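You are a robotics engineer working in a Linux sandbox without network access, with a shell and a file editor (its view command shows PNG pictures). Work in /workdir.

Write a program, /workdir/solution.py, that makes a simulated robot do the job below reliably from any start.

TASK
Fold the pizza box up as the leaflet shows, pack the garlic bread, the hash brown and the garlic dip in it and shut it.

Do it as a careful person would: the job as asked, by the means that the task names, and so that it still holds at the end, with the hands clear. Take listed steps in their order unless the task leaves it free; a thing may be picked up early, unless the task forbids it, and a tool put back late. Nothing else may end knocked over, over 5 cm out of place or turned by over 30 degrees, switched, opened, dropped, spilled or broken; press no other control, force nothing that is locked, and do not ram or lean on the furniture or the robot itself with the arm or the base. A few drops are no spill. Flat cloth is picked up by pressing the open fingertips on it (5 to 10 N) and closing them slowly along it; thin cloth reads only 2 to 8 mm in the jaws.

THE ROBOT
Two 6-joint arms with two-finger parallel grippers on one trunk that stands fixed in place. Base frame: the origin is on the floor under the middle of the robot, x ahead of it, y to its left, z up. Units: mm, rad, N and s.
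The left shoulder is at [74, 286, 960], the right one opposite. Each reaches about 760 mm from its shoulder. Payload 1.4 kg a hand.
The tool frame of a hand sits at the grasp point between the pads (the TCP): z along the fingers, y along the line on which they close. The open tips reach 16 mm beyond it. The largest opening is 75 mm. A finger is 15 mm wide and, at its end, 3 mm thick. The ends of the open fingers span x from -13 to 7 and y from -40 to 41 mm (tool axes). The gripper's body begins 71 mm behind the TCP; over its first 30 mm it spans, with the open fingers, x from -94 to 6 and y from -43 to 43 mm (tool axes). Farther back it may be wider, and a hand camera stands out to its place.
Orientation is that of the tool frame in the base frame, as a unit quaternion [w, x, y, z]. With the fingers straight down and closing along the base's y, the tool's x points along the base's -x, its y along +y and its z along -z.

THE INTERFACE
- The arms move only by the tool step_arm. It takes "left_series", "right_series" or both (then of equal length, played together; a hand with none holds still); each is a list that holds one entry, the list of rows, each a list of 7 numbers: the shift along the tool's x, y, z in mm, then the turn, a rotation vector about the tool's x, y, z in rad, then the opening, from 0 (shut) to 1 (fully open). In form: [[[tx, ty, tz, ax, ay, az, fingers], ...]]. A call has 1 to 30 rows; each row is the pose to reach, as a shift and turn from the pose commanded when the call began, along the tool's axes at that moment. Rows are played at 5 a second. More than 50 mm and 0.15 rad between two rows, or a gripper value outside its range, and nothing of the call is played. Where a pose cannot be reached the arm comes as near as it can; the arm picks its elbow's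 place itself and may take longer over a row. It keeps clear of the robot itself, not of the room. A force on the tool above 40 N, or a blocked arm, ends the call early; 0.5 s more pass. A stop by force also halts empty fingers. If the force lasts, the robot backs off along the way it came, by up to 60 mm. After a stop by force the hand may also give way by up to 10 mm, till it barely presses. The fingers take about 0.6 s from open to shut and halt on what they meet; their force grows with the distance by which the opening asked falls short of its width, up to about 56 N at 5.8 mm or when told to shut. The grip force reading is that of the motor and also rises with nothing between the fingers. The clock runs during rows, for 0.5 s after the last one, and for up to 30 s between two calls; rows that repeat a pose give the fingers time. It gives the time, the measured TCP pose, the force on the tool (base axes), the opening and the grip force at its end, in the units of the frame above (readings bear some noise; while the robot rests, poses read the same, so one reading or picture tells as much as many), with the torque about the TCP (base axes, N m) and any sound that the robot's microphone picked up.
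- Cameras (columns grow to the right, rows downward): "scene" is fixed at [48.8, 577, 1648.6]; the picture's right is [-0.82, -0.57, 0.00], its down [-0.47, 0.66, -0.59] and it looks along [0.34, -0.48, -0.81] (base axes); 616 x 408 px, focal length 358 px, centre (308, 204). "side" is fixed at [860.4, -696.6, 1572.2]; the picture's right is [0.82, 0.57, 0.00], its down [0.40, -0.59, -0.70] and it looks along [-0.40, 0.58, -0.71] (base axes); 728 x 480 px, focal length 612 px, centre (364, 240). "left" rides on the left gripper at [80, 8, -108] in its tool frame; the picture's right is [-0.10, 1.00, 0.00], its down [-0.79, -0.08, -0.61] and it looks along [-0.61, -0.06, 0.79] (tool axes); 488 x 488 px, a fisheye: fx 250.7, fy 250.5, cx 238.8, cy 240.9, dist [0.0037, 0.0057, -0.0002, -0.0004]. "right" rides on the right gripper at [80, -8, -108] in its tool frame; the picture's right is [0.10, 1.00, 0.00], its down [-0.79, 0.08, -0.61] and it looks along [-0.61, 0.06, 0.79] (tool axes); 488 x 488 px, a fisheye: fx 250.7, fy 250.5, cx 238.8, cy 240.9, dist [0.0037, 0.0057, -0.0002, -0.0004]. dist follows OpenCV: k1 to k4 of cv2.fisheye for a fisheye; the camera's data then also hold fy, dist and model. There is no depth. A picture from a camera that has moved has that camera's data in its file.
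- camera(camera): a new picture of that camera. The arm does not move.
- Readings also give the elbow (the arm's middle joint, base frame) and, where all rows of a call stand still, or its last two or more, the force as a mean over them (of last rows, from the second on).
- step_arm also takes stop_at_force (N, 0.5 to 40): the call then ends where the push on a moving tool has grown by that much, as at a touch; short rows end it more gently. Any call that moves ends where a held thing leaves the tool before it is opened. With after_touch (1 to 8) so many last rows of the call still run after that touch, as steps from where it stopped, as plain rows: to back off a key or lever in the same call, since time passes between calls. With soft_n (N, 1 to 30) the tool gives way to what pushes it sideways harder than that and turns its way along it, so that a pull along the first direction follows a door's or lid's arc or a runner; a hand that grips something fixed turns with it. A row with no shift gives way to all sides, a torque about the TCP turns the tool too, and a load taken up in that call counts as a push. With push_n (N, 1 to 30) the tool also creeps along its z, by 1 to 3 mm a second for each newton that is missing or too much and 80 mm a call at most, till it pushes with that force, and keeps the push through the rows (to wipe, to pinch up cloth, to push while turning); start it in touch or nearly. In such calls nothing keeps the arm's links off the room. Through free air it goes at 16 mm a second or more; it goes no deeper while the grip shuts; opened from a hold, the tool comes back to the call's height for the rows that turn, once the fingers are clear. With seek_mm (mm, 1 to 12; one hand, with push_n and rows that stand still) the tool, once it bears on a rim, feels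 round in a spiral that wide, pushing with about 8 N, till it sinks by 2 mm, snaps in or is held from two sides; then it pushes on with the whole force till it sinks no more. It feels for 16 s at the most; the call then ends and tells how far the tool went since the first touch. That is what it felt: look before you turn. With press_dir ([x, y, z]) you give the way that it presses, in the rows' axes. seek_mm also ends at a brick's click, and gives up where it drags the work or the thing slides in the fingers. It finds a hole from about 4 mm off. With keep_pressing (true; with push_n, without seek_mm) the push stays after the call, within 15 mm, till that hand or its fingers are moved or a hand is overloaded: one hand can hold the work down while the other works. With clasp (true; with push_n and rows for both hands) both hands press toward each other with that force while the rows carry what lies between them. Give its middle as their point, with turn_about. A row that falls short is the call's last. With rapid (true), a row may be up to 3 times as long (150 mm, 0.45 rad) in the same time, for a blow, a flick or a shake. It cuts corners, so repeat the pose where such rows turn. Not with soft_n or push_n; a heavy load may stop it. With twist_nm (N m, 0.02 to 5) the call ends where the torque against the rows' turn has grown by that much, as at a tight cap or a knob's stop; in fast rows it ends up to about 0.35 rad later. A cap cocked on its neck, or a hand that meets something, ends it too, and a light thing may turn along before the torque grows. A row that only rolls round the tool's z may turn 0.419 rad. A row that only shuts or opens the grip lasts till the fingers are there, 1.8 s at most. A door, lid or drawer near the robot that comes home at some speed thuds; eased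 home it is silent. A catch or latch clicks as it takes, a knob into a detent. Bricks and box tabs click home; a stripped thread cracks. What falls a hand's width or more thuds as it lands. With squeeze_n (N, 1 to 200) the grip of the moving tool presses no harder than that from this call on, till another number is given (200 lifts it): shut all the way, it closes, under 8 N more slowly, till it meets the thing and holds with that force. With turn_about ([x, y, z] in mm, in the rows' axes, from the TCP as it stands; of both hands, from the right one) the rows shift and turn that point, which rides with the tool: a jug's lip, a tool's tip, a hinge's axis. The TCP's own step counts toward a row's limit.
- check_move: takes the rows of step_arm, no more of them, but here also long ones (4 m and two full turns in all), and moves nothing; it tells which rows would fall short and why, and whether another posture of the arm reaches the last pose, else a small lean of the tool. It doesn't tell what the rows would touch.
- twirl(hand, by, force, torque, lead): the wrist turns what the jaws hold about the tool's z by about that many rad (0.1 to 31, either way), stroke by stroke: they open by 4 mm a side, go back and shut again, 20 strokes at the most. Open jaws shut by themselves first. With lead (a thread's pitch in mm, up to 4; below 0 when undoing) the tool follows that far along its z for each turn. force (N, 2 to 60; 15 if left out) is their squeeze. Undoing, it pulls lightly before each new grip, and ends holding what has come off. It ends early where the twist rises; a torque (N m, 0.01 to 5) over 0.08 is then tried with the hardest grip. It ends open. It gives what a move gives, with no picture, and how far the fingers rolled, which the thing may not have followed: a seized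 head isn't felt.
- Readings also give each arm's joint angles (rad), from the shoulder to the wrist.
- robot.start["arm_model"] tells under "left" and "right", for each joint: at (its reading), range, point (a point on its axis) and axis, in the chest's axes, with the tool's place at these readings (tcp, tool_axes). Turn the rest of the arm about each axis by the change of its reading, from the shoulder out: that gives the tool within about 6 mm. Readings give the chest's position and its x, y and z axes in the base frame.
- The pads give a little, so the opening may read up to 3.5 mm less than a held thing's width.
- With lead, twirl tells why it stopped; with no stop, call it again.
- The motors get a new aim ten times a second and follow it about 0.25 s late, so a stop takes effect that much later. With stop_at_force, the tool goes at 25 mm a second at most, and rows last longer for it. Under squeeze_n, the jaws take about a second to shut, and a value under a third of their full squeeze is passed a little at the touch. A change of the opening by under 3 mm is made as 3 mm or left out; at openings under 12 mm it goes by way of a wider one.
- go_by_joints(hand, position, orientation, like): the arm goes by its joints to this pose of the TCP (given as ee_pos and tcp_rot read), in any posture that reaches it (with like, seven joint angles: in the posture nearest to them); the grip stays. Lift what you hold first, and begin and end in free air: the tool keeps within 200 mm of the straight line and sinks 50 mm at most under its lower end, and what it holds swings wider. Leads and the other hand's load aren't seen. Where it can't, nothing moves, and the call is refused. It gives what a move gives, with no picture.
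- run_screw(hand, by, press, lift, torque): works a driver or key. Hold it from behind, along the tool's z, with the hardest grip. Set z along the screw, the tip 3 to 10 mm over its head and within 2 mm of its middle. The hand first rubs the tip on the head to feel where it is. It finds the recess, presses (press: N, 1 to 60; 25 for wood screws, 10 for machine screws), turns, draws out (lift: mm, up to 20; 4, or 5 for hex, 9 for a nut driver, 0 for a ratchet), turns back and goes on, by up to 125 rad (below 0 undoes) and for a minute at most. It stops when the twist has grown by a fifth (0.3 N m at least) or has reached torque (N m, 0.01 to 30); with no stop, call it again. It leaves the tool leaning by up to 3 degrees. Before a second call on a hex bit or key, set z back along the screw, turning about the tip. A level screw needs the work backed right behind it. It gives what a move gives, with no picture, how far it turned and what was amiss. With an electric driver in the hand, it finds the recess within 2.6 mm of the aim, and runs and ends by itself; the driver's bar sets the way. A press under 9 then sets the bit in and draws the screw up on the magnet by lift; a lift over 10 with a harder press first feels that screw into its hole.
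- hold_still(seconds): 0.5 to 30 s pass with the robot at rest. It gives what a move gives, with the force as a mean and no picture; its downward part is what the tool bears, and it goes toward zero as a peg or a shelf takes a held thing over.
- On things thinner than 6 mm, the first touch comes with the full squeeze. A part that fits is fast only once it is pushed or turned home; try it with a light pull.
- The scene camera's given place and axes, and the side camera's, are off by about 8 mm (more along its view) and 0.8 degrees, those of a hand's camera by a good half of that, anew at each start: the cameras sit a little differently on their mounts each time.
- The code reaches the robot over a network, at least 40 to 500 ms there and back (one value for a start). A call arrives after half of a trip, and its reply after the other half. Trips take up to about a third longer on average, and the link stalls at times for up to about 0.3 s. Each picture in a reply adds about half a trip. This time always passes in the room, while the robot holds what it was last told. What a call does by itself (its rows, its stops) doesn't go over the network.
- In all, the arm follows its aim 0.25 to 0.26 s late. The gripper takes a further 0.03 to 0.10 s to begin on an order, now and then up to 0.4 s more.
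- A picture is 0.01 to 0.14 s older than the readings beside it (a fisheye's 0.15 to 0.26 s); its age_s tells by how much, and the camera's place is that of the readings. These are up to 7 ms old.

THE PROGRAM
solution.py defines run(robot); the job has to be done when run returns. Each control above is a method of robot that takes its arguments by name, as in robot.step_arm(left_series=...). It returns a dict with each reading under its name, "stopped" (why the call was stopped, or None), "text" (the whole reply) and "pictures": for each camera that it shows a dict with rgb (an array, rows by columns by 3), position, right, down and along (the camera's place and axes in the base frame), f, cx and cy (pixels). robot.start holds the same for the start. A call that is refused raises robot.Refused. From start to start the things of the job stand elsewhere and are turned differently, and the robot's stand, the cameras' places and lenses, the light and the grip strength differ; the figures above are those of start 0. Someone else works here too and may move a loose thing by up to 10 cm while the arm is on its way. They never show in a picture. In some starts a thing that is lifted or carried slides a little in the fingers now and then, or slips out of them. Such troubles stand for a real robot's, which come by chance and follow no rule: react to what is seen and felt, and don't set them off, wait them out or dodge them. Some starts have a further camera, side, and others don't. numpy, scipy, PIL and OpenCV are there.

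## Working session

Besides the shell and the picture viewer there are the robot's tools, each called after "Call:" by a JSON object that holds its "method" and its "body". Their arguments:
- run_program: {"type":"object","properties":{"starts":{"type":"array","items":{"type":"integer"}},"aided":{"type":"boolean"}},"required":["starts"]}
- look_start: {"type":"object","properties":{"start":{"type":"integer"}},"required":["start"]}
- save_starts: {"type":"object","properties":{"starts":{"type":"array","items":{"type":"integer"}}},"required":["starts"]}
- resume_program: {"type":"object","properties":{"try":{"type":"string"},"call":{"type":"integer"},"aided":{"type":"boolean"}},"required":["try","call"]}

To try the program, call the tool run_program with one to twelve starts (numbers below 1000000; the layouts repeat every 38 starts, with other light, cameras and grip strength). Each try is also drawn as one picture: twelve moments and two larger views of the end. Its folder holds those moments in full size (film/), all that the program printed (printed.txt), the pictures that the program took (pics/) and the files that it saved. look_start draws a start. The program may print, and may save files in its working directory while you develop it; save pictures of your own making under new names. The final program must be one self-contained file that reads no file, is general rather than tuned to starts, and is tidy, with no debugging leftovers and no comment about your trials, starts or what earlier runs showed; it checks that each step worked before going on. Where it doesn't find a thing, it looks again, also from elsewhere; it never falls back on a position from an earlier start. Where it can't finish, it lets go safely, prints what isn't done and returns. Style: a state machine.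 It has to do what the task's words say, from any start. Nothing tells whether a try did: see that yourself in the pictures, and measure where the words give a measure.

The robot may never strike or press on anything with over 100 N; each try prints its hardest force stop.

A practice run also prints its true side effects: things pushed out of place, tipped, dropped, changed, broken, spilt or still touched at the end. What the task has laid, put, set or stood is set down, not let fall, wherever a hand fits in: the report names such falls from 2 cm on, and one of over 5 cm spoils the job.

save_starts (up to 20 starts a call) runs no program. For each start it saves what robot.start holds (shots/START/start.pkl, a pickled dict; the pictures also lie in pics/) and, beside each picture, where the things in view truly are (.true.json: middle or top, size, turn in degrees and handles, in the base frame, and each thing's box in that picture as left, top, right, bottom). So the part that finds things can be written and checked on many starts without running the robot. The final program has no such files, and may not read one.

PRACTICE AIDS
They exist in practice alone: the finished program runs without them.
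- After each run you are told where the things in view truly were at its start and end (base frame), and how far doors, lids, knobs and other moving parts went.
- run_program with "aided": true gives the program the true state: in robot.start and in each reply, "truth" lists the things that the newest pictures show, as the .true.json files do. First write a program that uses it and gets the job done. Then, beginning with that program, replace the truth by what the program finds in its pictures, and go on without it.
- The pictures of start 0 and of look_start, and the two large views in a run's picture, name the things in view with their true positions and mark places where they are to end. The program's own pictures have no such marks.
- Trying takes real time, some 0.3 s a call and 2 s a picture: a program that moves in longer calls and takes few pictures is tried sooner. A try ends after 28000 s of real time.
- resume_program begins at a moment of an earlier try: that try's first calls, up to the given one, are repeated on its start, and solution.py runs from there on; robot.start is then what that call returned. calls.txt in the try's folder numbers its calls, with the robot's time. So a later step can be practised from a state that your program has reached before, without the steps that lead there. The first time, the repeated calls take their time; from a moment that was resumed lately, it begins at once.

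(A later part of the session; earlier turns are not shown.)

```bash
cd /workdir && cat src/i_*.py src/j_*.py
```

```text
# --------------------------------------------------------------------------
# Looking at the box, and finding ways for the hands
# --------------------------------------------------------------------------

AMPLE, LEAST = 10.0, 2.0        # margins: mm of room, or hundredths of a rad from a joint's limit
PARKED = {'left': pose([250, 480, 1000], tool_axes(-Z, -X)), 'right': pose([250, -400, 1000], tool_axes(-Z, -X))}
OTHER = {'left': 'right', 'right': 'left'}
VIEWS = (140, 0, 15, 0), (120, 65, 15, 15), (120, -65, 15, -15), (100, 0, 40, 0)        # height, roll, tilt, lean

# A moment of a planned move.  The hand may be at the panels `touching`, and it presses the point `bears` on the table.
Moment = namedtuple('Moment', 'hand tool width box folds touching bears held')


class Hands(Body):
    """The robot with its eyes open."""

    def __init__(self, robot):
        super().__init__(robot)
        self.room = Room()
        self.grip = None        # the left tool in the box's frame, while it holds the box up
        self.mounts = {hand: inverse(read_pose(robot.start, hand)) @ Picture(robot.start['pictures'][hand]).eye
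                       for hand in HANDS}
        self.mounted = set()        # the hands whose camera has been measured against the fingers
        self.fixed = [camera for camera in ('scene', 'side') if camera in robot.start['pictures']]

    def fit_mount(self, picture):
        result = fit_mount(picture, self.mounts[picture.camera])
        if result is not None and picture.camera not in self.mounted:
            self.belief.reset(picture.camera, *result)
            self.mounted.add(picture.camera)

    def arm(self, hand):
        return arm_hulls(self.chains[hand], self.tool(hand), self.width(hand))

    def picture(self, camera):
        """A new picture, with the robot's own parts masked."""
        data = self.robot.camera(camera=camera)['pictures'][camera]
        picture = Picture(data, camera, self.angles(camera) if camera in HANDS else None)
        into = inverse(self.belief.camera(picture))
        hulls = [apply(into, hull) for hand in HANDS if hand != camera for hull in self.arm(hand)]
        picture.hide([hull for hull in hulls if (hull[:, 2] > 0).all()])
        if camera in HANDS:
            into = inverse(remounted(self.mounts[camera], self.belief.part(camera)))
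            picture.hide([apply(into, hull) for hull in hand_hulls(self.width(camera))[:6]])
        return picture

    def view(self, picture):
        return picture, self.belief.camera(picture)

    def recognise(self, picture, guesses=()):
        """Fits the box to a picture, from the believed folds and from each guess.  Tells whether it was seen."""
        belief = self.belief
        belief.loosen('box', at(3, 3, 1))
        starts = [{**belief.folds, **guess} for guess in ({}, *guesses)]
        fit = max((belief.fit(picture, folds) for folds in starts), key=lambda fit: fit.score)
        if fit.share < 0.55 and self.grip is None:
            place = find_box(self.view(picture), belief.folds, belief.place(), (130, 130, 36))[0]
            fits = [belief.supposing(place).fit(picture, folds) for folds in starts]
            fit = max(fit, *fits, key=lambda fit: fit.score)
        if fit.share < 0.42 or fit.count < 35:
            return False
        belief.accept(fit)
        return True

    def look(self, camera, guesses=()):
        return self.recognise(self.picture(camera), guesses)

    def viewpoint(self, hand, point, height, roll, tilt, lean):
        """A pose above the point or, if the arm has no room there, nearer to it; or None."""
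        out = unit((point - self.chains[hand].points[0]) * [1, 1, 0])
        axes = tool_axes(turn(np.cross(out, Z), tilt) @ turn(out, lean) @ -Z, turn(Z, roll) @ -out)
        for back, up in itertools.product((0, -50, 50, 100, 150, 200), (0, 60)):
            tool = at_tip(point + (height + up) * Z - back * out, axes)
            moment = Moment(hand, tool, OPEN, self.belief.box(), self.belief.folds, (), None, True)
            if self.margin([moment], AMPLE - 1) >= AMPLE:
                return tool
        return None

    def tour(self, hand, point, views=VIEWS):
        """Takes the hand from viewpoint to viewpoint, and gives a picture from each."""
        for view in views:
            tool = self.viewpoint(hand, point, *view)
            if tool is not None:
                self.travel(hand, tool)
                yield self.picture(hand)

    def inspect(self, hand, spot=(0, 0, 0), guesses=()):
        """Looks for the box from above this spot of it until it is seen, and then from afar."""
        for _ in range(2):
            point = apply(self.belief.box(), spot)
            if any(self.recognise(picture, guesses) for picture in self.tour(hand, point)):
                return
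            if self.grip is not None:
                break
            self.park(*HANDS)
            view = self.view(self.picture('scene'))
            self.belief.expect_box(find_box(view, self.belief.folds, self.belief.place(), (200, 250, 60))[0], 15)
        raise Failed('the box is not to be seen')

    def margins(self, moments, cloud):
        for moment in moments:
            yield 100 * self.belief.slack(moment.hand, moment.tool)
            if moment.bears is not None:
                yield moment.bears[0] - self.room.edge - 6
            for barred in self.barred[moment.hand]:
                yield AMPLE * (max(np.array(gap(moment.tool, barred)) / [45, 0.35]) - 0.8)
        for hand, tool, width, box, folds, touching, _, held in moments:
            yield clearance(self.chains[hand], tool, width, np.vstack([cloud, box_cloud(box, folds, touching)]))
            if gap(box, self.belief.box())[0] > 15:
                yield self.room.box_margin(box, folds, held)

    def margin(self, moments, floor, cloud=None):
        """The least margin that hands, joints and box have at these moments; below `floor`, only roughly."""
        least = AMPLE
        for value in self.margins(moments, self.room.cloud if cloud is None else cloud):
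            least = min(least, value)
            if least <= floor:
                break
        return least

    def travel(self, hand, goal, opening=OPEN):
        """Swings the empty hand to a pose, over or round whatever is in the way."""
        chain, start, width = self.chains[hand], self.tool(hand), self.width(hand)
        cloud = np.vstack([self.room.cloud, box_cloud(self.belief.box(), self.belief.folds),
                           filled(self.arm(OTHER[hand]))])
        at_ends = min(clearance(chain, start, width, cloud), clearance(chain, goal, opening, cloud))

        def free(a, b, wide, needed):
            leg = chain.sweep(a, b)
            return all(clearance(chain, leg(share), wide, cloud) > needed for share in shares(12)[::-1])

        def exits(tool, top, wide, needed):
            outward = unit((tool[:3, 3] - chain.points[0]) * [1, 1, 0])
            vias = [pose(out * outward + max(0, top - tool[2, 3]) * Z) @ backed(tool, back)
                    for out, back in ((0, 0), (0, 50), (50, 0), (-50, 0), (100, 0), (-50, 50), (-100, 0))]
            return [via for via in vias if self.belief.slack(hand, via) > 0.05 and free(tool, via, wide, needed)]

        def ways():
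            for needed in (min(at_ends - 2, 14), min(at_ends - 2, 5)):
                if free(start, goal, max(width, opening), needed):
                    yield []
                for top in np.arange(min(start[2, 3], goal[2, 3]) + 30, 1160, 35):
                    for out, into in itertools.product(exits(start, top, width, needed), exits(goal, top, opening, needed)):
                        if free(out, into, max(width, opening), needed):
                            yield [Stop(out, swing=True), Stop(into, opening, swing=True)]

        way = next(ways(), None)
        if way is None:
            raise Failed(f'the {hand} hand has no free way')
        self.trace(hand, way + [Stop(goal, opening, swing=True), Stop(goal)], gripping=False, squeeze_n=200)

    def park(self, *hands):
        for hand in hands:
            if gap(self.tool(hand), PARKED[hand])[0] > 40 and not (hand == 'left' and self.grip is not None):
                self.travel(hand, PARKED[hand])

    def let_go(self, hand):
        """Opens a hand that is down at the work, and draws it back along its fingers."""
        tool = self.tool(hand)
        if gap(tool, PARKED[hand])[0] < 40:
            return
        ways = [raised(backed(tool, back), up) for back, up in ((60, 0), (40, 30), (15, 50), (0, 0))]
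        away = next((way for way in ways if self.belief.slack(hand, way) > 0.02), tool)
        self.trace(hand, [Stop(tool, min(OPEN, self.width(hand) + 30), rows=3), Stop(away, pace=25), Stop(away)],
                   gripping=False, squeeze_n=200)


# --------------------------------------------------------------------------
# Steps in general, and moving the box
# --------------------------------------------------------------------------

class Moved(Failed):
    """A thing is no longer where the plan had it."""


SHIFTS = [(math.hypot(x / 30, y / 40, yaw / 9), at(x, y, yaw))
          for x in range(-80, 101, 20) for y in range(-90, 121, 30) for yaw in range(-24, 25, 8)]
FRONT_PARTS = ('front', 'top', 'inner', 'front ear-', 'front ear+')
RIM = np.array([0, -102.0, 52.0])        # the middle of the finished front wall's top


def choices(**ranges):
    """All combinations of the values, which are given as {value: cost}, each with its summed cost."""
    return [(sum(costs[value] for costs, value in zip(ranges.values(), values)), dict(zip(ranges, values)))
            for values in itertools.product(*ranges.values())]


EITHER_WAY = {1: 0, -1: 0}        # the side on which the hand has its camera


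class Step:
    """A state of the job.

    It can be done in several ways, its `options`.  `moments` tells how one would go with the box at some
    place, so that a way with room is picked, if need be with the box near its `station`; `act` goes that way.
    """

    hand, station, touching, attempts = 'left', None, (), 4
    options = choices()
    spot = (0, 0, 0)        # where on the box the step's work shows

    def __init__(self, hands):
        self.hands, self.belief, self.room = hands, hands.belief, hands.room
        self.before, self.after = {}, {}

    def angle(self, name):
        return self.belief.folds[name]

    def folds(self, changes):
        return {**self.belief.folds, **changes}

    def moment(self, tool, width, box, folds=None, bears=None, hand=None, touching=None):
        return Moment(hand or self.hand, tool, width, box, folds or self.belief.folds,
                      self.touching if touching is None else touching, bears, self.hands.grip is not None)

    def obstacles(self):
        return self.room.cloud

    def mover(self, place):
        return (Drag if self.hands.grip is None else Carry)(self.hands, place)

    def choose(self, moving=None):
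        """The best option for its cost, and the place that it needs the box at, if that is worth `moving` it."""
        here, cloud = self.belief.place(), self.obstacles()
        places = [(0, None)] + [(moving + cost, self.station + shift) for cost, shift in (SHIFTS if moving else [])]
        pairs = [(far + cost, k, option) for k, (far, _) in enumerate(places) for cost, option in self.options]
        best, choice, reachable = -np.inf, None, {0: True}
        for cost, k, option in sorted(pairs, key=lambda pair: pair[0]):
            if AMPLE - cost <= best:
                break
            place, floor = places[k][1], max(LEAST, best + cost)
            if reachable.get(k, True):
                margin = self.hands.margin(self.moments(place if k else here, **option), floor, cloud)
                if margin > floor and k not in reachable:
                    reachable[k] = self.mover(place).choose() is not None
                if margin > floor and reachable[k]:
                    best, choice = margin - cost, (option, place)
        return choice

    def prepare(self):
        for moving in (4, 8, 16, None) if self.station is not None else (None,):
            choice = self.choose(moving)
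            if choice is None:
                raise Failed('there is no room for the hands')
            option, place = choice
            if place is None:
                return option
            self.mover(place).run()

    def run(self):
        self.before, self.after = {}, {}
        option = self.prepare()
        self.hands.park(OTHER[self.hand])
        self.act(**option)

    def approach(self, tool, opening, hand=None):
        """Brings a hand near, and from there takes a last look at the box."""
        hand, planned = hand or self.hand, self.belief.box()
        self.hands.travel(hand, tool, opening)
        if not (self.hands.look(hand) or self.hands.look('scene')):
            raise Failed('the box is not seen where it was')
        if (np.array(gap(planned, self.belief.box())) > [15, 0.09]).any():
            raise Moved('the box has moved')

    def begin(self, outcome):
        """From here on the folds may be anywhere between what they were and this outcome."""
        self.before, self.after = {name: self.angle(name) for name in outcome}, outcome

    def review(self, place, doubt=6.0):
        """Takes the step to have worked and left the box at this place, and looks whether that is so."""
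        self.belief.expect_box(place)
        self.belief.expect_folds(self.after, doubt)
        guesses = [self.before] if self.before else []
        if not self.hands.look(self.hand, guesses):
            self.hands.inspect(self.hand, self.spot, guesses)

    def recover(self):
        """After a failure: frees the hands, and sees what has become of the box."""
        free = HANDS[::-1] if self.hands.grip is None else ['right']
        for hand in free:
            self.hands.let_go(hand)
        self.hands.park(OTHER[free[-1]])
        self.belief.expect_box(self.belief.place() * (1 if self.hands.grip is not None else at(1, 1, 1)))
        for name in self.after:
            a, b = self.before[name], self.after[name]
            self.belief.expect_folds({name: (a + b) / 2}, max(6.0, abs(a - b) / 6))
        self.hands.inspect(free[-1], self.spot, [self.before, self.after] if self.after else [])


class Drag(Step):
    """Slides the box over the table under the open fingertips: on its floor or, once there is one, on its rim."""

    def __init__(self, hands, goal):
        super().__init__(hands)
        self.goal, bulge = goal, {0: 0, -30: 1, -60: 2}
        if self.angle('inner') > 80 and self.angle('front') > 80:
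            self.options = choices(spot={tuple(RIM): 0}, spin={90: 0, -90: 0}, tilt={0: 0}, bulge=bulge)
            self.touching = FRONT_PARTS
        else:
            spots = {(0, 0, CARD): 0, (-40, 20, CARD): 1, (-55, 55, CARD): 2}
            self.options = choices(spot=spots, spin={0: 0, -35: 1, 35: 1}, tilt={0: 0, 20: 2}, bulge=bulge)

    def course(self, place, spot, spin, tilt, bulge):
        """The grip, and the box's poses on a way that bulges toward the robot."""
        return (at_tip(spot, turn(Z, spin) @ turn(Y, -tilt) @ tool_axes(-Z, -X)),
                [placed(mix(place, self.goal, k) + at(bulge * min(1, 5 * k, 4 - 4 * k))) for k in np.linspace(0, 1, 6)])

    def moments(self, place, **option):
        grip, boxes = self.course(place, **option)
        return ([self.moment(box @ grip, OPEN, box, bears=apply(box, option['spot'])) for box in boxes] +
                [self.moment(raised(box @ grip, 80), OPEN, box) for box in boxes[::5]])

    def act(self, **option):
        grip, boxes = self.course(self.belief.place(), **option)
        self.approach(raised(boxes[0] @ grip, 70), OPEN)
        grip, boxes = self.course(self.belief.place(), **option)
        start, end = boxes[0] @ grip, boxes[-1] @ grip
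        ways = [(b @ grip - a @ grip)[:3, 3] for a, b in zip(boxes, boxes[1:])]
        slide = [Stop(box @ grip, push=-10 * Z + 3.5 * way / max(np.linalg.norm(way), 2), pace=20)
                 for box, way in zip(boxes[1:], ways)]
        self.hands.trace(self.hand, [Stop(raised(start, 8), pace=30), Stop(start, push=-10 * Z, rows=2), *slide,
                                     *slide[-1:] * 2, Stop(end, push=-8 * Z), Stop(raised(end, 80), rows=2),
                                     Stop(raised(end, 80))])
        self.review(self.goal)


def pinch(spot, inward, flip):
    """The tool on a flat panel: a fingertip on each face at `spot`, pointing `inward`."""
    inward = unit([*inward, 0])
    return at_tip([*spot, CARD / 2], tool_axes(inward, flip * np.cross(Z, inward)))


def wall_grip(angle, v, depth, flip):
    """The tool, in the box's frame, pinching the near side wall `depth` mm from its crease."""
    return panel_pose('side-', {'side-': angle}) @ pinch((-SIDE_U - depth, v), (1, 0), flip)


def take_wall(step, v, depth, flip):
    """The left hand pinches the near side wall.  Gives its grip."""
    grip = wall_grip(np.clip(step.angle('side-'), 84, 90), v, depth, flip)
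    step.approach(backed(step.belief.box() @ grip, 80 - depth), 36, 'left')
    tool = step.belief.box() @ grip
    step.hands.trace('left', [Stop(tool, pace=25), Stop(tool), Stop(tool, 0)], squeeze_n=200)
    step.hands.expect_width('left', *ONE_CARD, 'side wall')
    return grip


def leave(tool, opening=36, distance=60):
    return [Stop(tool), Stop(tool, opening), Stop(backed(tool, distance)), Stop(backed(tool, distance))]


ONE_CARD = 1.0, 5.0


class TakeBox(Step):
    """The left hand takes the tray by its near side."""

    station, touching = at(380, 170, -15), ('side-',)
    GRIP = 20, 14, -1

    def done(self):
        return self.hands.grip is not None

    def moments(self, place):
        box = placed(place)
        tool = box @ wall_grip(90, *self.GRIP)
        return [self.moment(tool, 36, box), self.moment(backed(tool, 66), 36, box)]

    def act(self):
        self.hands.grip = take_wall(self, *self.GRIP)


class Carry(Step):
    """Swings the held box round on its front edge.  Half way, where the lid points away, it is `near` the robot."""

    touching = tuple(PANELS)
    options = choices(near={x: abs(x - 330) / 40 for x in range(290, 471, 20)}, aside={0: 0, 60: 2, 120: 4, -60: 3})

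    def __init__(self, hands, goal):
        super().__init__(hands)
        self.goal = goal

    def course(self, start, near, aside):
        count = max(4, math.ceil(abs(self.goal[2] - start[2]) / 12))
        places = [mix(start, self.goal, share) for share in shares(count)]
        for k, place in enumerate(places[:-1]):
            away = max(0, -sind(place[2])) * min(1, (k + 1) / 3, (count - k - 1) / 3)
            place[:2] += away * np.array([near - place[0], aside])
            place[3] = min(20, start[3] + 7 * (k + 1), self.goal[3] + 7 * (count - k - 1))
        return [placed(place) for place in places]

    def moments(self, place, **option):
        return [self.moment(box @ self.hands.grip, CARD, box, bears=apply(box, [0, FRONT_V, 0]))
                for box in self.course(place, **option)[::-1]]

    def act(self, **option):
        hands = self.hands
        stops = [Stop(box @ hands.grip) for box in self.course(self.belief.place(), **option)]
        try:
            hands.trace('left', stops + [Stop(stops[-1].tool, push=-Z, rows=3)])
        finally:
            self.belief.expect_box(place_of(hands.tool('left') @ inverse(hands.grip)))
            if not ONE_CARD[0] < hands.width('left') < ONE_CARD[1]:
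                hands.grip = None
        if hands.grip is None:
            raise Failed('the box has slipped from the left hand')


class PutBox(Step):
    """Swings the box back, sets it down and lets go."""

    station, touching = at(365, 145, -15), ('side-',)

    def done(self):
        return self.hands.grip is None

    def moments(self, place):
        box = placed(place * at(1, 1, 1))
        moment = self.moment(backed(box @ self.hands.grip, 66), 36, box)._replace(held=False)
        return [moment] if abs(place[3]) < 5 and place[2] > -60 else [moment._replace(bears=-X)]

    def act(self):
        place = self.belief.place() * at(1, 1, 1)
        self.hands.trace('left', leave(placed(place) @ self.hands.grip, distance=66))
        self.hands.grip = None
        self.review(place)


# --------------------------------------------------------------------------
# Bending creases
# --------------------------------------------------------------------------

KEEPS = 0.59        # the share of a bend that stays when it has been held for some seconds
Scene = namedtuple('Scene', 'place folds')


def scenes_through(keys, degrees):
    """Scenes after the first key and through the others, in which no fold changes by more than so many degrees."""
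    for a, b in zip(keys, keys[1:]):
        for share in shares(max(abs(b.folds[name] - a.folds[name]) for name in a.folds) / degrees):
            yield Scene(mix(a.place, b.place, share), {name: mix(a.folds[name], b.folds[name], share) for name in a.folds})


class Bend(Step):
    """Pinches a panel, bends a crease well past its place, holds it till it has set, and eases it back.

    `course` gives the grip on the flat `panel`, and the scenes passed: the first, the farthest (last but one), the last.
    """

    lying = 'floor'        # the panel that stays on the table
    opening, leaving, hover, squeeze, widths, press, setting = 40, 36, 60, 200, ONE_CARD, 0, 5

    def scene(self, place, changes):
        return Scene(place, self.folds(changes))

    def box(self, scene):
        return placed(scene.place) @ inverse(panel_pose(self.lying, scene.folds))

    def tool(self, scene, grip):
        return self.box(scene) @ panel_pose(self.panel, scene.folds) @ grip

    def bearing(self, box):
        return None

    def stop(self, scene, grip):
        tool, bears = self.tool(scene, grip), self.bearing(self.box(scene))
        return Stop(tool, push=-self.press * Z, tip=TIP if bears is None else apply(inverse(tool), bears))

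    def entry(self, place, grip, first):
        """The open hand round the panel as it stands, turned as in the first scene."""
        tip = apply(placed(place) @ panel_pose(self.panel, self.belief.folds) @ grip, TIP)
        return at_tip(tip, self.tool(first, grip)[:3, :3])

    def take(self, entry, first):
        self.hands.trace(self.hand, [Stop(entry, pace=25), Stop(entry), Stop(first, self.widths[1] + 15, rows=2),
                                     Stop(first, 0, rows=2)], squeeze_n=self.squeeze)

    def leave(self, tool):
        return leave(tool, self.leaving, self.hover)

    def moments(self, place, **option):
        grip, keys = self.course(place, **option)
        entry, box, last = self.entry(place, grip, keys[0]), placed(place), keys[-1]
        moments = [self.moment(tool, self.opening, box) for tool in (entry, backed(entry, self.hover))]
        for scene in [keys[0], *scenes_through(keys, 25)][::-1]:
            box = self.box(scene)
            moments.append(self.moment(self.tool(scene, grip), self.widths[1], box, scene.folds, self.bearing(box)))
        return moments + [self.moment(self.leave(self.tool(last, grip))[-1].tool, self.leaving, self.box(last), last.folds)]

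    def grasp(self, **option):
        for near in (False, True):
            grip, keys = self.course(self.belief.place(), **option)
            entry = self.entry(self.belief.place(), grip, keys[0])
            if not near:
                self.approach(backed(entry, self.hover), self.opening)
        self.begin(self.outcome(keys))
        self.take(entry, self.tool(keys[0], grip))
        return grip, keys

    def act(self, **option):
        hands, hand = self.hands, self.hand
        grip, keys = self.grasp(**option)
        hands.expect_width(hand, *self.widths, self.panel)
        up = [self.stop(scene, grip) for scene in scenes_through(keys[:-1], 7)]
        hands.trace(hand, up + up[-1:] * 2)
        hands.wait(self.setting)
        self.belief.expect_box(keys[-2].place)
        hands.expect_width(hand, *self.widths, self.panel)
        down = [self.stop(scene, grip) for scene in scenes_through(keys[-2:], 7)]
        hands.trace(hand, down + self.leave(down[-1].tool))
        self.review(keys[-1].place)
```

```bash
cd /workdir && cat src/k_*.py
```

```text
# --------------------------------------------------------------------------
# The tray.  Flat card cannot be pinched off the table, so each side is begun at its front ear.
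# --------------------------------------------------------------------------

class LiftEar(Step):
    """One fingertip stands on the side wall, the other takes the ear's free edge, and the hand rolls."""

    options = choices(flip=EITHER_WAY)
    LENGTH, TOP = 162.7 - EAR_V, 42
    INSET = WIDEST - 6 - LENGTH

    def __init__(self, hands, end):
        super().__init__(hands)
        self.side, self.ear, self.sign = 'side' + end, 'front ear' + end, SIGNS[end]
        self.touching, self.spot = (self.ear,), (self.sign * 120, -EAR_V, 0)
        self.station = at(400 if end == '-' else 385, 330)

    def done(self):
        return self.angle(self.ear) > 11 or self.angle(self.side) > 22

    def stop(self, box, flip, roll, between, lift=0, press=0, inset=INSET, **more):
        """Rolled round the standing fingertip, with `between` mm from pad to pad."""
        tip = TIP + flip * between / 2 * Y
        axes = turn(-X, roll) @ tool_axes(-Z, -flip * X)
        return Stop(box @ at_tip([self.sign * 122.5, inset - EAR_V, CARD + lift], axes, tip),
                    push=-press * Z, tip=tip, **more)

    def moments(self, place, flip):
        box = placed(place)
        return [self.moment(self.stop(box, flip, roll, 72, lift).tool, 70, box, bears=apply(box, self.spot))
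                for roll, lift in ((self.TOP + 2, 0), (20, 0), (-4, 0), (0, 60))]

    def act(self, flip):
        hands, hand, span = self.hands, self.hand, self.INSET + self.LENGTH - 1
        self.approach(self.stop(self.belief.box(), flip, 0, OPEN, 60).tool, OPEN)
        self.begin({self.ear: 18.0})
        stop = partial(self.stop, self.belief.box(), flip)
        hands.trace(hand, [stop(-3.5, span + 7, 9), stop(-3.5, span + 7, 5), stop(-3.5, span + 7, 0, 2, rows=2),
                           stop(-3.5, span, 0, 2, opening=span * JAW, rows=2), stop(-3.5, span, 0, 15, rows=2),
                           stop(-3.5, span, 0, 15, opening=0, rows=3)], squeeze_n=8)
        hands.expect_width(hand, 55, 74, 'ear')
        spans = ((roll, self.INSET * cosd(roll) + math.sqrt(self.LENGTH ** 2 - (self.INSET * sind(roll) + 2) ** 2))
                 for roll in (0, 4, 8, *np.linspace(14, self.TOP, 5), self.TOP))
        hands.trace(hand, [stop(roll, span, 0, 15) for roll, span in spans], squeeze_n=8, gripping=False)
        hands.trace(hand, [stop(self.TOP, WIDEST, 3, opening=OPEN, rows=2),
                           stop(0.7 * self.TOP, WIDEST, 12, inset=self.INSET + 5),
                           *[stop(0, WIDEST, 55, inset=self.INSET + 10)] * 2], gripping=False)
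        self.review(self.belief.place(), 4.0)


def slides(usual, *others):
    """Ways in which the box may slide while a crease is bent, to keep the hand within its reach."""
    return {usual: 0, **{other: 1 + np.linalg.norm(np.subtract(other, usual)) / 40 for other in others}}


class StartSide(Bend):
    """The raised ear is taken by its two edges, and lifts the side wall with it."""

    opening, leaving, squeeze, widths, press = 66, 66, 45, (36, 47), 5

    def __init__(self, hands, end):
        super().__init__(hands)
        self.panel, self.ear, self.sign = 'side' + end, 'front ear' + end, SIGNS[end]
        self.touching, self.spot = (self.panel, self.ear, 'back ear' + end), (self.sign * 110, -60, 0)
        self.station = at(400, 330) if end == '-' else at(370, 310)
        slide = slides((-60, 0), (-30, 0), (0, 0)) if end == '-' else slides((10, 0), (40, 0), (70, 0))
        self.options = choices(flip=EITHER_WAY, top={64: 0, 60: 3, 56: 7}, slide=slide)

    def done(self):
        return self.angle(self.panel) > 22

    def course(self, place, flip, top, slide):
        grip = at_tip([self.sign * 126.5, -EAR_V - 33 * cosd(self.angle(self.ear)), 5.5], tool_axes(-Z, flip * Y))
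        end = place if self.sign < 0 else place - at(min(40, place[0] - self.room.edge - 55))
        return grip, [self.scene(place, {}), self.scene(place + at(*slide), {self.panel: top}),
                      self.scene(end, {self.panel: KEEPS * top})]

    def take(self, entry, first):
        self.hands.trace(self.hand, [Stop(backed(entry, 15)), Stop(entry, rows=2), Stop(entry, 0)], squeeze_n=self.squeeze)

    def leave(self, tool):
        return leave(tool, self.leaving, 20)[:3] + [Stop(raised(backed(tool, 40), 30))] * 2

    def outcome(self, keys):
        return {self.panel: 0.54 * keys[1].folds[self.panel]}


class FoldSide(Bend):
    """The slanting side wall is pinched by its faces.  The far one must stand by itself; the near one is held later."""

    opening, leaving, hover, press = 56, 56, 55, 2

    def __init__(self, hands, end):
        super().__init__(hands)
        self.panel, self.sign = 'side' + end, SIGNS[end]
        self.ears = 'front ear' + end, 'back ear' + end
        self.touching = self.panel, *self.ears, 'front ear-', 'front ear+', 'side-', 'side+'
        self.spot = self.sign * 80, -40, 0
        ahead = {32: 0, 36: 1, 40: 2, 44: 4, 48: 7}
        if end == '+':
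            self.station, self.setting, self.enough = at(335, 300), 12, 83
            self.options = choices(flip=EITHER_WAY, ahead=ahead, top={153: 0, 150: 4},
                                   slide=slides((80, 30), (110, 30), (50, 30), (50, 0)))
        else:
            self.station, self.setting, self.enough = at(415, 300), 6, 72
            self.options = choices(flip=EITHER_WAY, ahead=ahead, top={136: 0, 132: 3},
                                   slide=slides((-55, 0), (-85, 0), (-25, 0)))

    def done(self):
        return self.angle(self.panel) > self.enough

    def course(self, place, flip, ahead, top, slide):
        now, far = self.angle(self.panel), place + at(*slide)
        end = far - at(0, slide[1]) if self.sign > 0 else place + at(-25, -45, -4)
        return (pinch((self.sign * (SIDE_U + 35), -70), (-self.sign, 0), flip),
                [self.scene(place, {self.panel: min(now + ahead, max(now, 80))}), self.scene(far, {self.panel: top}),
                 self.scene(end, {self.panel: 100 if self.sign > 0 else 80})])

    def entry(self, place, grip, first):
        """The hand stands steeper than the wall, with its outer fingertip just over the table."""
        steep, now = first.folds[self.panel], self.angle(self.panel)
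        if now > 55:
            return super().entry(place, grip, first)
        tool = backed(self.tool(first, grip), -35)
        outward = tool[:3, 1] * np.sign(self.sign * tool[:3, 1] @ placed(place)[:3, 0])
        far = WALL * sind(steep - now) + CARD / 2 + 6
        height = max(10, ((far + 2) * cosd(steep) + 2) / sind(steep))
        return pose(outward * (far - finger_offset(self.opening))) @ backed(tool, height)

    def take(self, entry, first):
        trace = partial(self.hands.trace, self.hand, gripping=False)
        trace([Stop(backed(entry, 15)), Stop(entry, rows=2), Stop(entry, 30, rows=2), Stop(entry, 0)], squeeze_n=14)
        trace([Stop(first, rows=3), Stop(first, rows=2)], squeeze_n=25)
        trace([Stop(first, rows=3)], squeeze_n=200)

    def outcome(self, keys):
        top = keys[1].folds[self.panel]
        ears = {ear: -21.0 if top > 140 else min(self.angle(ear), 8.0) for ear in self.ears}
        return {self.panel: 0.585 * top, **ears}


class FoldEar(Bend):
    """An ear of an upright side is pinched from above and turned in, while the side is pressed on the table."""

    press = 8

    def __init__(self, hands, name):
        super().__init__(hands)
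        self.panel, self.side, self.sign = name, 'side' + name[-1], SIGNS[name[-1]]
        self.way = -1 if name.startswith('front') else 1
        self.touching, self.spot = (name, self.side), (self.sign * 70, self.way * 90, 0)
        self.station = at(390, 255, -4)
        top, self.setting, self.enough = (150, 8, 77) if self.way < 0 else (140, 4, 70)
        self.options = choices(flip=EITHER_WAY, top={top: 0, top - 6: 4})

    def done(self):
        return self.angle(self.panel) > self.enough

    def bearing(self, box):
        return apply(box, [self.sign * SIDE_U, -self.way * 10, 0])

    def course(self, place, flip, top):
        side = np.clip(self.angle(self.side), 84, 92)
        steps = (side, max(self.angle(self.panel), 8)), (88, top), (side, KEEPS * top)
        return (pinch((self.sign * 128, self.way * (EAR_V + 45)), (-self.sign, 0), flip),
                [self.scene(place, {self.side: wall, self.panel: ear}) for wall, ear in steps])

    def outcome(self, keys):
        return {self.panel: 0.578 * keys[1].folds[self.panel]}


class RaiseFront(Bend):
    """The left hand lifts the blank by its near side, so that the right can pinch the front wall's faces."""

    hand, panel, station, touching, spot = 'right', 'front', at(385, 245, -8), FRONT_PARTS, (0, -130, 0)
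    opening, hover, press, setting = 66, 80, 2, 2.5
    options = choices(flip=EITHER_WAY, wall_flip=EITHER_WAY, u={-45: 0, -65: 2})
    WALL_GRIP = 45, 22

    def done(self):
        return self.angle('front') > 32 or self.angle('top') > 35

    @staticmethod
    def lifted(place, degrees):
        return place_of(placed(place) @ about([WING_EDGE_U, 0, 0], turn(Y, degrees)))

    def course(self, place, flip, wall_flip, u):
        steps = (self.lifted(place, 17), 18), (place, 42), (place, 84), (place, KEEPS * 84)
        return pinch((u, FRONT_V - 38), (0, 1), flip), [self.scene(where, {'front': angle}) for where, angle in steps]

    def entry(self, place, grip, first):
        return pose(-12 * self.box(first)[:3, 2]) @ self.tool(first, grip)

    def leave(self, tool):
        return leave(tool, self.leaving, 90)

    def moments(self, place, **option):
        grip = wall_grip(84, *self.WALL_GRIP, option['wall_flip'])
        return super().moments(place, **option) + [
            self.moment(backed(box @ grip, back), 36, box, hand='left', touching=('side-',))
            for box in (placed(place), placed(self.lifted(place, 17))) for back in (0, 60)]

    def grasp(self, **option):
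        hands = self.hands
        hands.park('right')
        wall = take_wall(self, *self.WALL_GRIP, option['wall_flip'])
        for near in (False, True):
            place = self.belief.place()
            grip, keys = self.course(place, **option)
            entry, tool = self.entry(place, grip, keys[0]), self.tool(keys[0], grip)
            if not near:
                hands.travel('right', raised(backed(entry, self.hover), 40), self.opening)
                hands.look('right')
        self.begin({'front': 42.0})
        hands.trace('left', [Stop(placed(self.lifted(place, degrees)) @ wall) for degrees in (3, 6, 9, 12, 15, 17, 17)])
        hands.trace('right', [Stop(backed(entry, self.hover)), Stop(backed(entry, 6), pace=20), Stop(backed(entry, 6))])
        hands.trace('right', [Stop(blend(entry, tool, 0.5), 45), Stop(tool, 22), Stop(tool, 12), Stop(tool, 0)], squeeze_n=200)
        if not ONE_CARD[0] < hands.width('right') < ONE_CARD[1]:
            hands.let_go('right')
            hands.trace('left', [Stop(placed(place) @ wall, rows=5)])
            raise Failed('the right hand has missed the front wall')
        held = self.box(keys[0]) @ wall
        hands.trace('left', leave(held)[1:3] + [Stop(pose([0, 80, 40]) @ backed(held, 60))])
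        return grip, keys


class CreaseRim(Bend):
    """Bends the first crease of the narrow wall top; the fingertips end just short of it."""

    hand, panel, station, touching, spot = 'right', 'top', at(385, 245, -8), FRONT_PARTS, (0, -130, 0)
    opening, leaving, hover, squeeze, press = 30, 30, 62, 25, 2
    options = choices(flip=EITHER_WAY, u={-45: 0, -65: 2},
                      slide=slides((-25, -65, -6), (0, -65, -6), (-25, -100, -6), (0, -100, -14), (0, -30, -6)))

    def done(self):
        return self.angle('top') > 38

    def course(self, place, flip, u, slide):
        front, far = self.angle('front'), place + at(*slide)
        return (pinch((u, TOP_V - 1.5), (0, 1), flip),
                [self.scene(place, {}), self.scene(mix(place, far, 0.75), {'front': 14, 'top': 72}),
                 self.scene(far, {'front': 14, 'top': 96}), self.scene(far, {'front': (front + 14) / 2, 'top': 53})])

    def outcome(self, keys):
        return {'front': 22.0, 'top': 53.0, 'inner': self.angle('inner')}


class RollFront(Step):
    """The left hand holds the near side upright.  One finger of the right raises the front wall and rolls the
    inner wall over the ears; then the jaws squeeze all three, and stroke the tabs down into their slots."""

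    hand, station, touching, spot = 'right', at(362, 185, -14), FRONT_PARTS, (0, -100, 0)
    options = choices(flip={-1: 0, 1: 3}, wall_flip={-1: 0, 1: 3}, v={55: 0, 72: 1})
    #        the hand's lean, the inner wall's fold, how far down it the finger is, the opening, the force
    ROLLING = [(40, 0, 33, 53, 4), (34, 8, 33, 48, 8), (28, 17, 34, 44, 11), (22, 27, 35, 40, 11),
               (16, 37, 37, 37, 10), (10, 47, 39, 33, 9), (5, 57, 41, 29, 8), (0, 65, 43, 25, 7), (0, 65, 43, 25, 7)]
    ON_RIM = at_tip(RIM + Z, tool_axes([0, sind(15), -cosd(15)], -Y))
    TRAY = {'front': 89.5, 'top': 89.0, 'inner': 91.0, 'side-': 89.5, 'side+': 89.5, 'front ear-': 90.0, 'front ear+': 90.0}

    def done(self):
        return self.angle('front') > 82 and self.angle('inner') > 75

    @staticmethod
    def finger(box, flip, front, top, lean, inner, along, opening, force):
        """The upper fingertip on the outside of the inner wall."""
        wall = box @ panel_pose('inner', {'front': front, 'top': top, 'inner': inner})
        axes = box[:3, :3] @ tool_axes([0, sind(lean), -cosd(lean)], flip * X)
        tip = TIP - flip * finger_offset(opening) * Y
        return Stop(at_tip(apply(wall, [-15, INNER_V - along, 0]), axes, tip), opening, force * wall[:3, 2], tip)

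    def stops(self, box, flip):
        finger = partial(self.finger, box, flip)
        front, top, inner = (self.angle(name) for name in ('front', 'top', 'inner'))
        rising = [finger(mix(front, 90, k), mix(top, 88, k * k), 50 - 10 * k, inner, 28 + 5 * k, 58 - 5 * k, 4 * k)
                  for k in np.linspace(0, 1, 9)]
        rolling = [finger(90, 90, lean, max(fold, inner), *more) for lean, fold, *more in self.ROLLING]
        return rising, rolling, finger(90, 90, 0, 90, 41, 9.4, 0).tool

    def moments(self, place, flip, wall_flip, v):
        box, bears = placed(place), apply(placed(place), [-SIDE_U, v, 0])
        rising, rolling, shut = self.stops(box, flip)
        tools = backed(rising[0].tool, 40), rising[0].tool, rising[-1].tool, rolling[-1].tool, box @ self.ON_RIM
        return ([self.moment(tool, 40, box) for tool in tools] + [self.moment(shut, 10, box)] +
                [self.moment(backed(box @ wall_grip(angle, v, 24, wall_flip), back), 30, box, None, bears, 'left', ('side-',))
                 for angle, back in ((84, 0), (84, 60), (91, 0))])

    def act(self, flip, wall_flip, v):
        hands = self.hands
        hands.park('right')
        take_wall(self, v, 24, wall_flip)
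        holding = self.belief.box() @ wall_grip(91, v, 24, wall_flip)
        hands.trace('left', [Stop(holding, rows=3), Stop(holding, push=-8 * Z, rows=3)])
        self.begin(self.TRAY)
        self.belief.expect_folds({'side-': 91.0}, 2.0)
        self.approach(backed(self.stops(self.belief.box(), flip)[0][0].tool, 40), 58)
        rising, rolling, shut = self.stops(self.belief.box(), flip)
        trace, clicks = partial(hands.trace, 'right', gripping=False), hands.clicks
        trace([Stop(rising[0].tool, pace=25), *rising[1:], rolling[0]], squeeze_n=200)
        trace(rolling[1:])
        trace([Stop(shut, 16), Stop(shut, 0, rows=5)])
        hands.expect_width('right', 6, 12, 'rolled front wall')
        trace([Stop(shut, rows=3)] + [Stop(raised(shut, -down)) for down in (2, 4, 6, 6)], squeeze_n=7)
        trace([Stop(raised(shut, -4), 24, rows=2), Stop(raised(shut, 25)), Stop(raised(shut, 60))])
        if hands.clicks == clicks:
            raise Failed('the tabs have not clicked')
        self.belief.expect_folds(self.TRAY, 2.0)
        rim = self.belief.box() @ self.ON_RIM
        hands.travel('right', raised(rim, 30))
        trace([Stop(rim, push=-force * Z, rows=3, pace=15) for force in (3, 18)] + [Stop(raised(rim, 60), rows=2)])
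        hands.trace('left', leave(holding, distance=70))
        self.before = {'front': 51.0, 'top': 56.0, 'inner': 51.0}
        self.review(self.belief.place(), 1.5)
```

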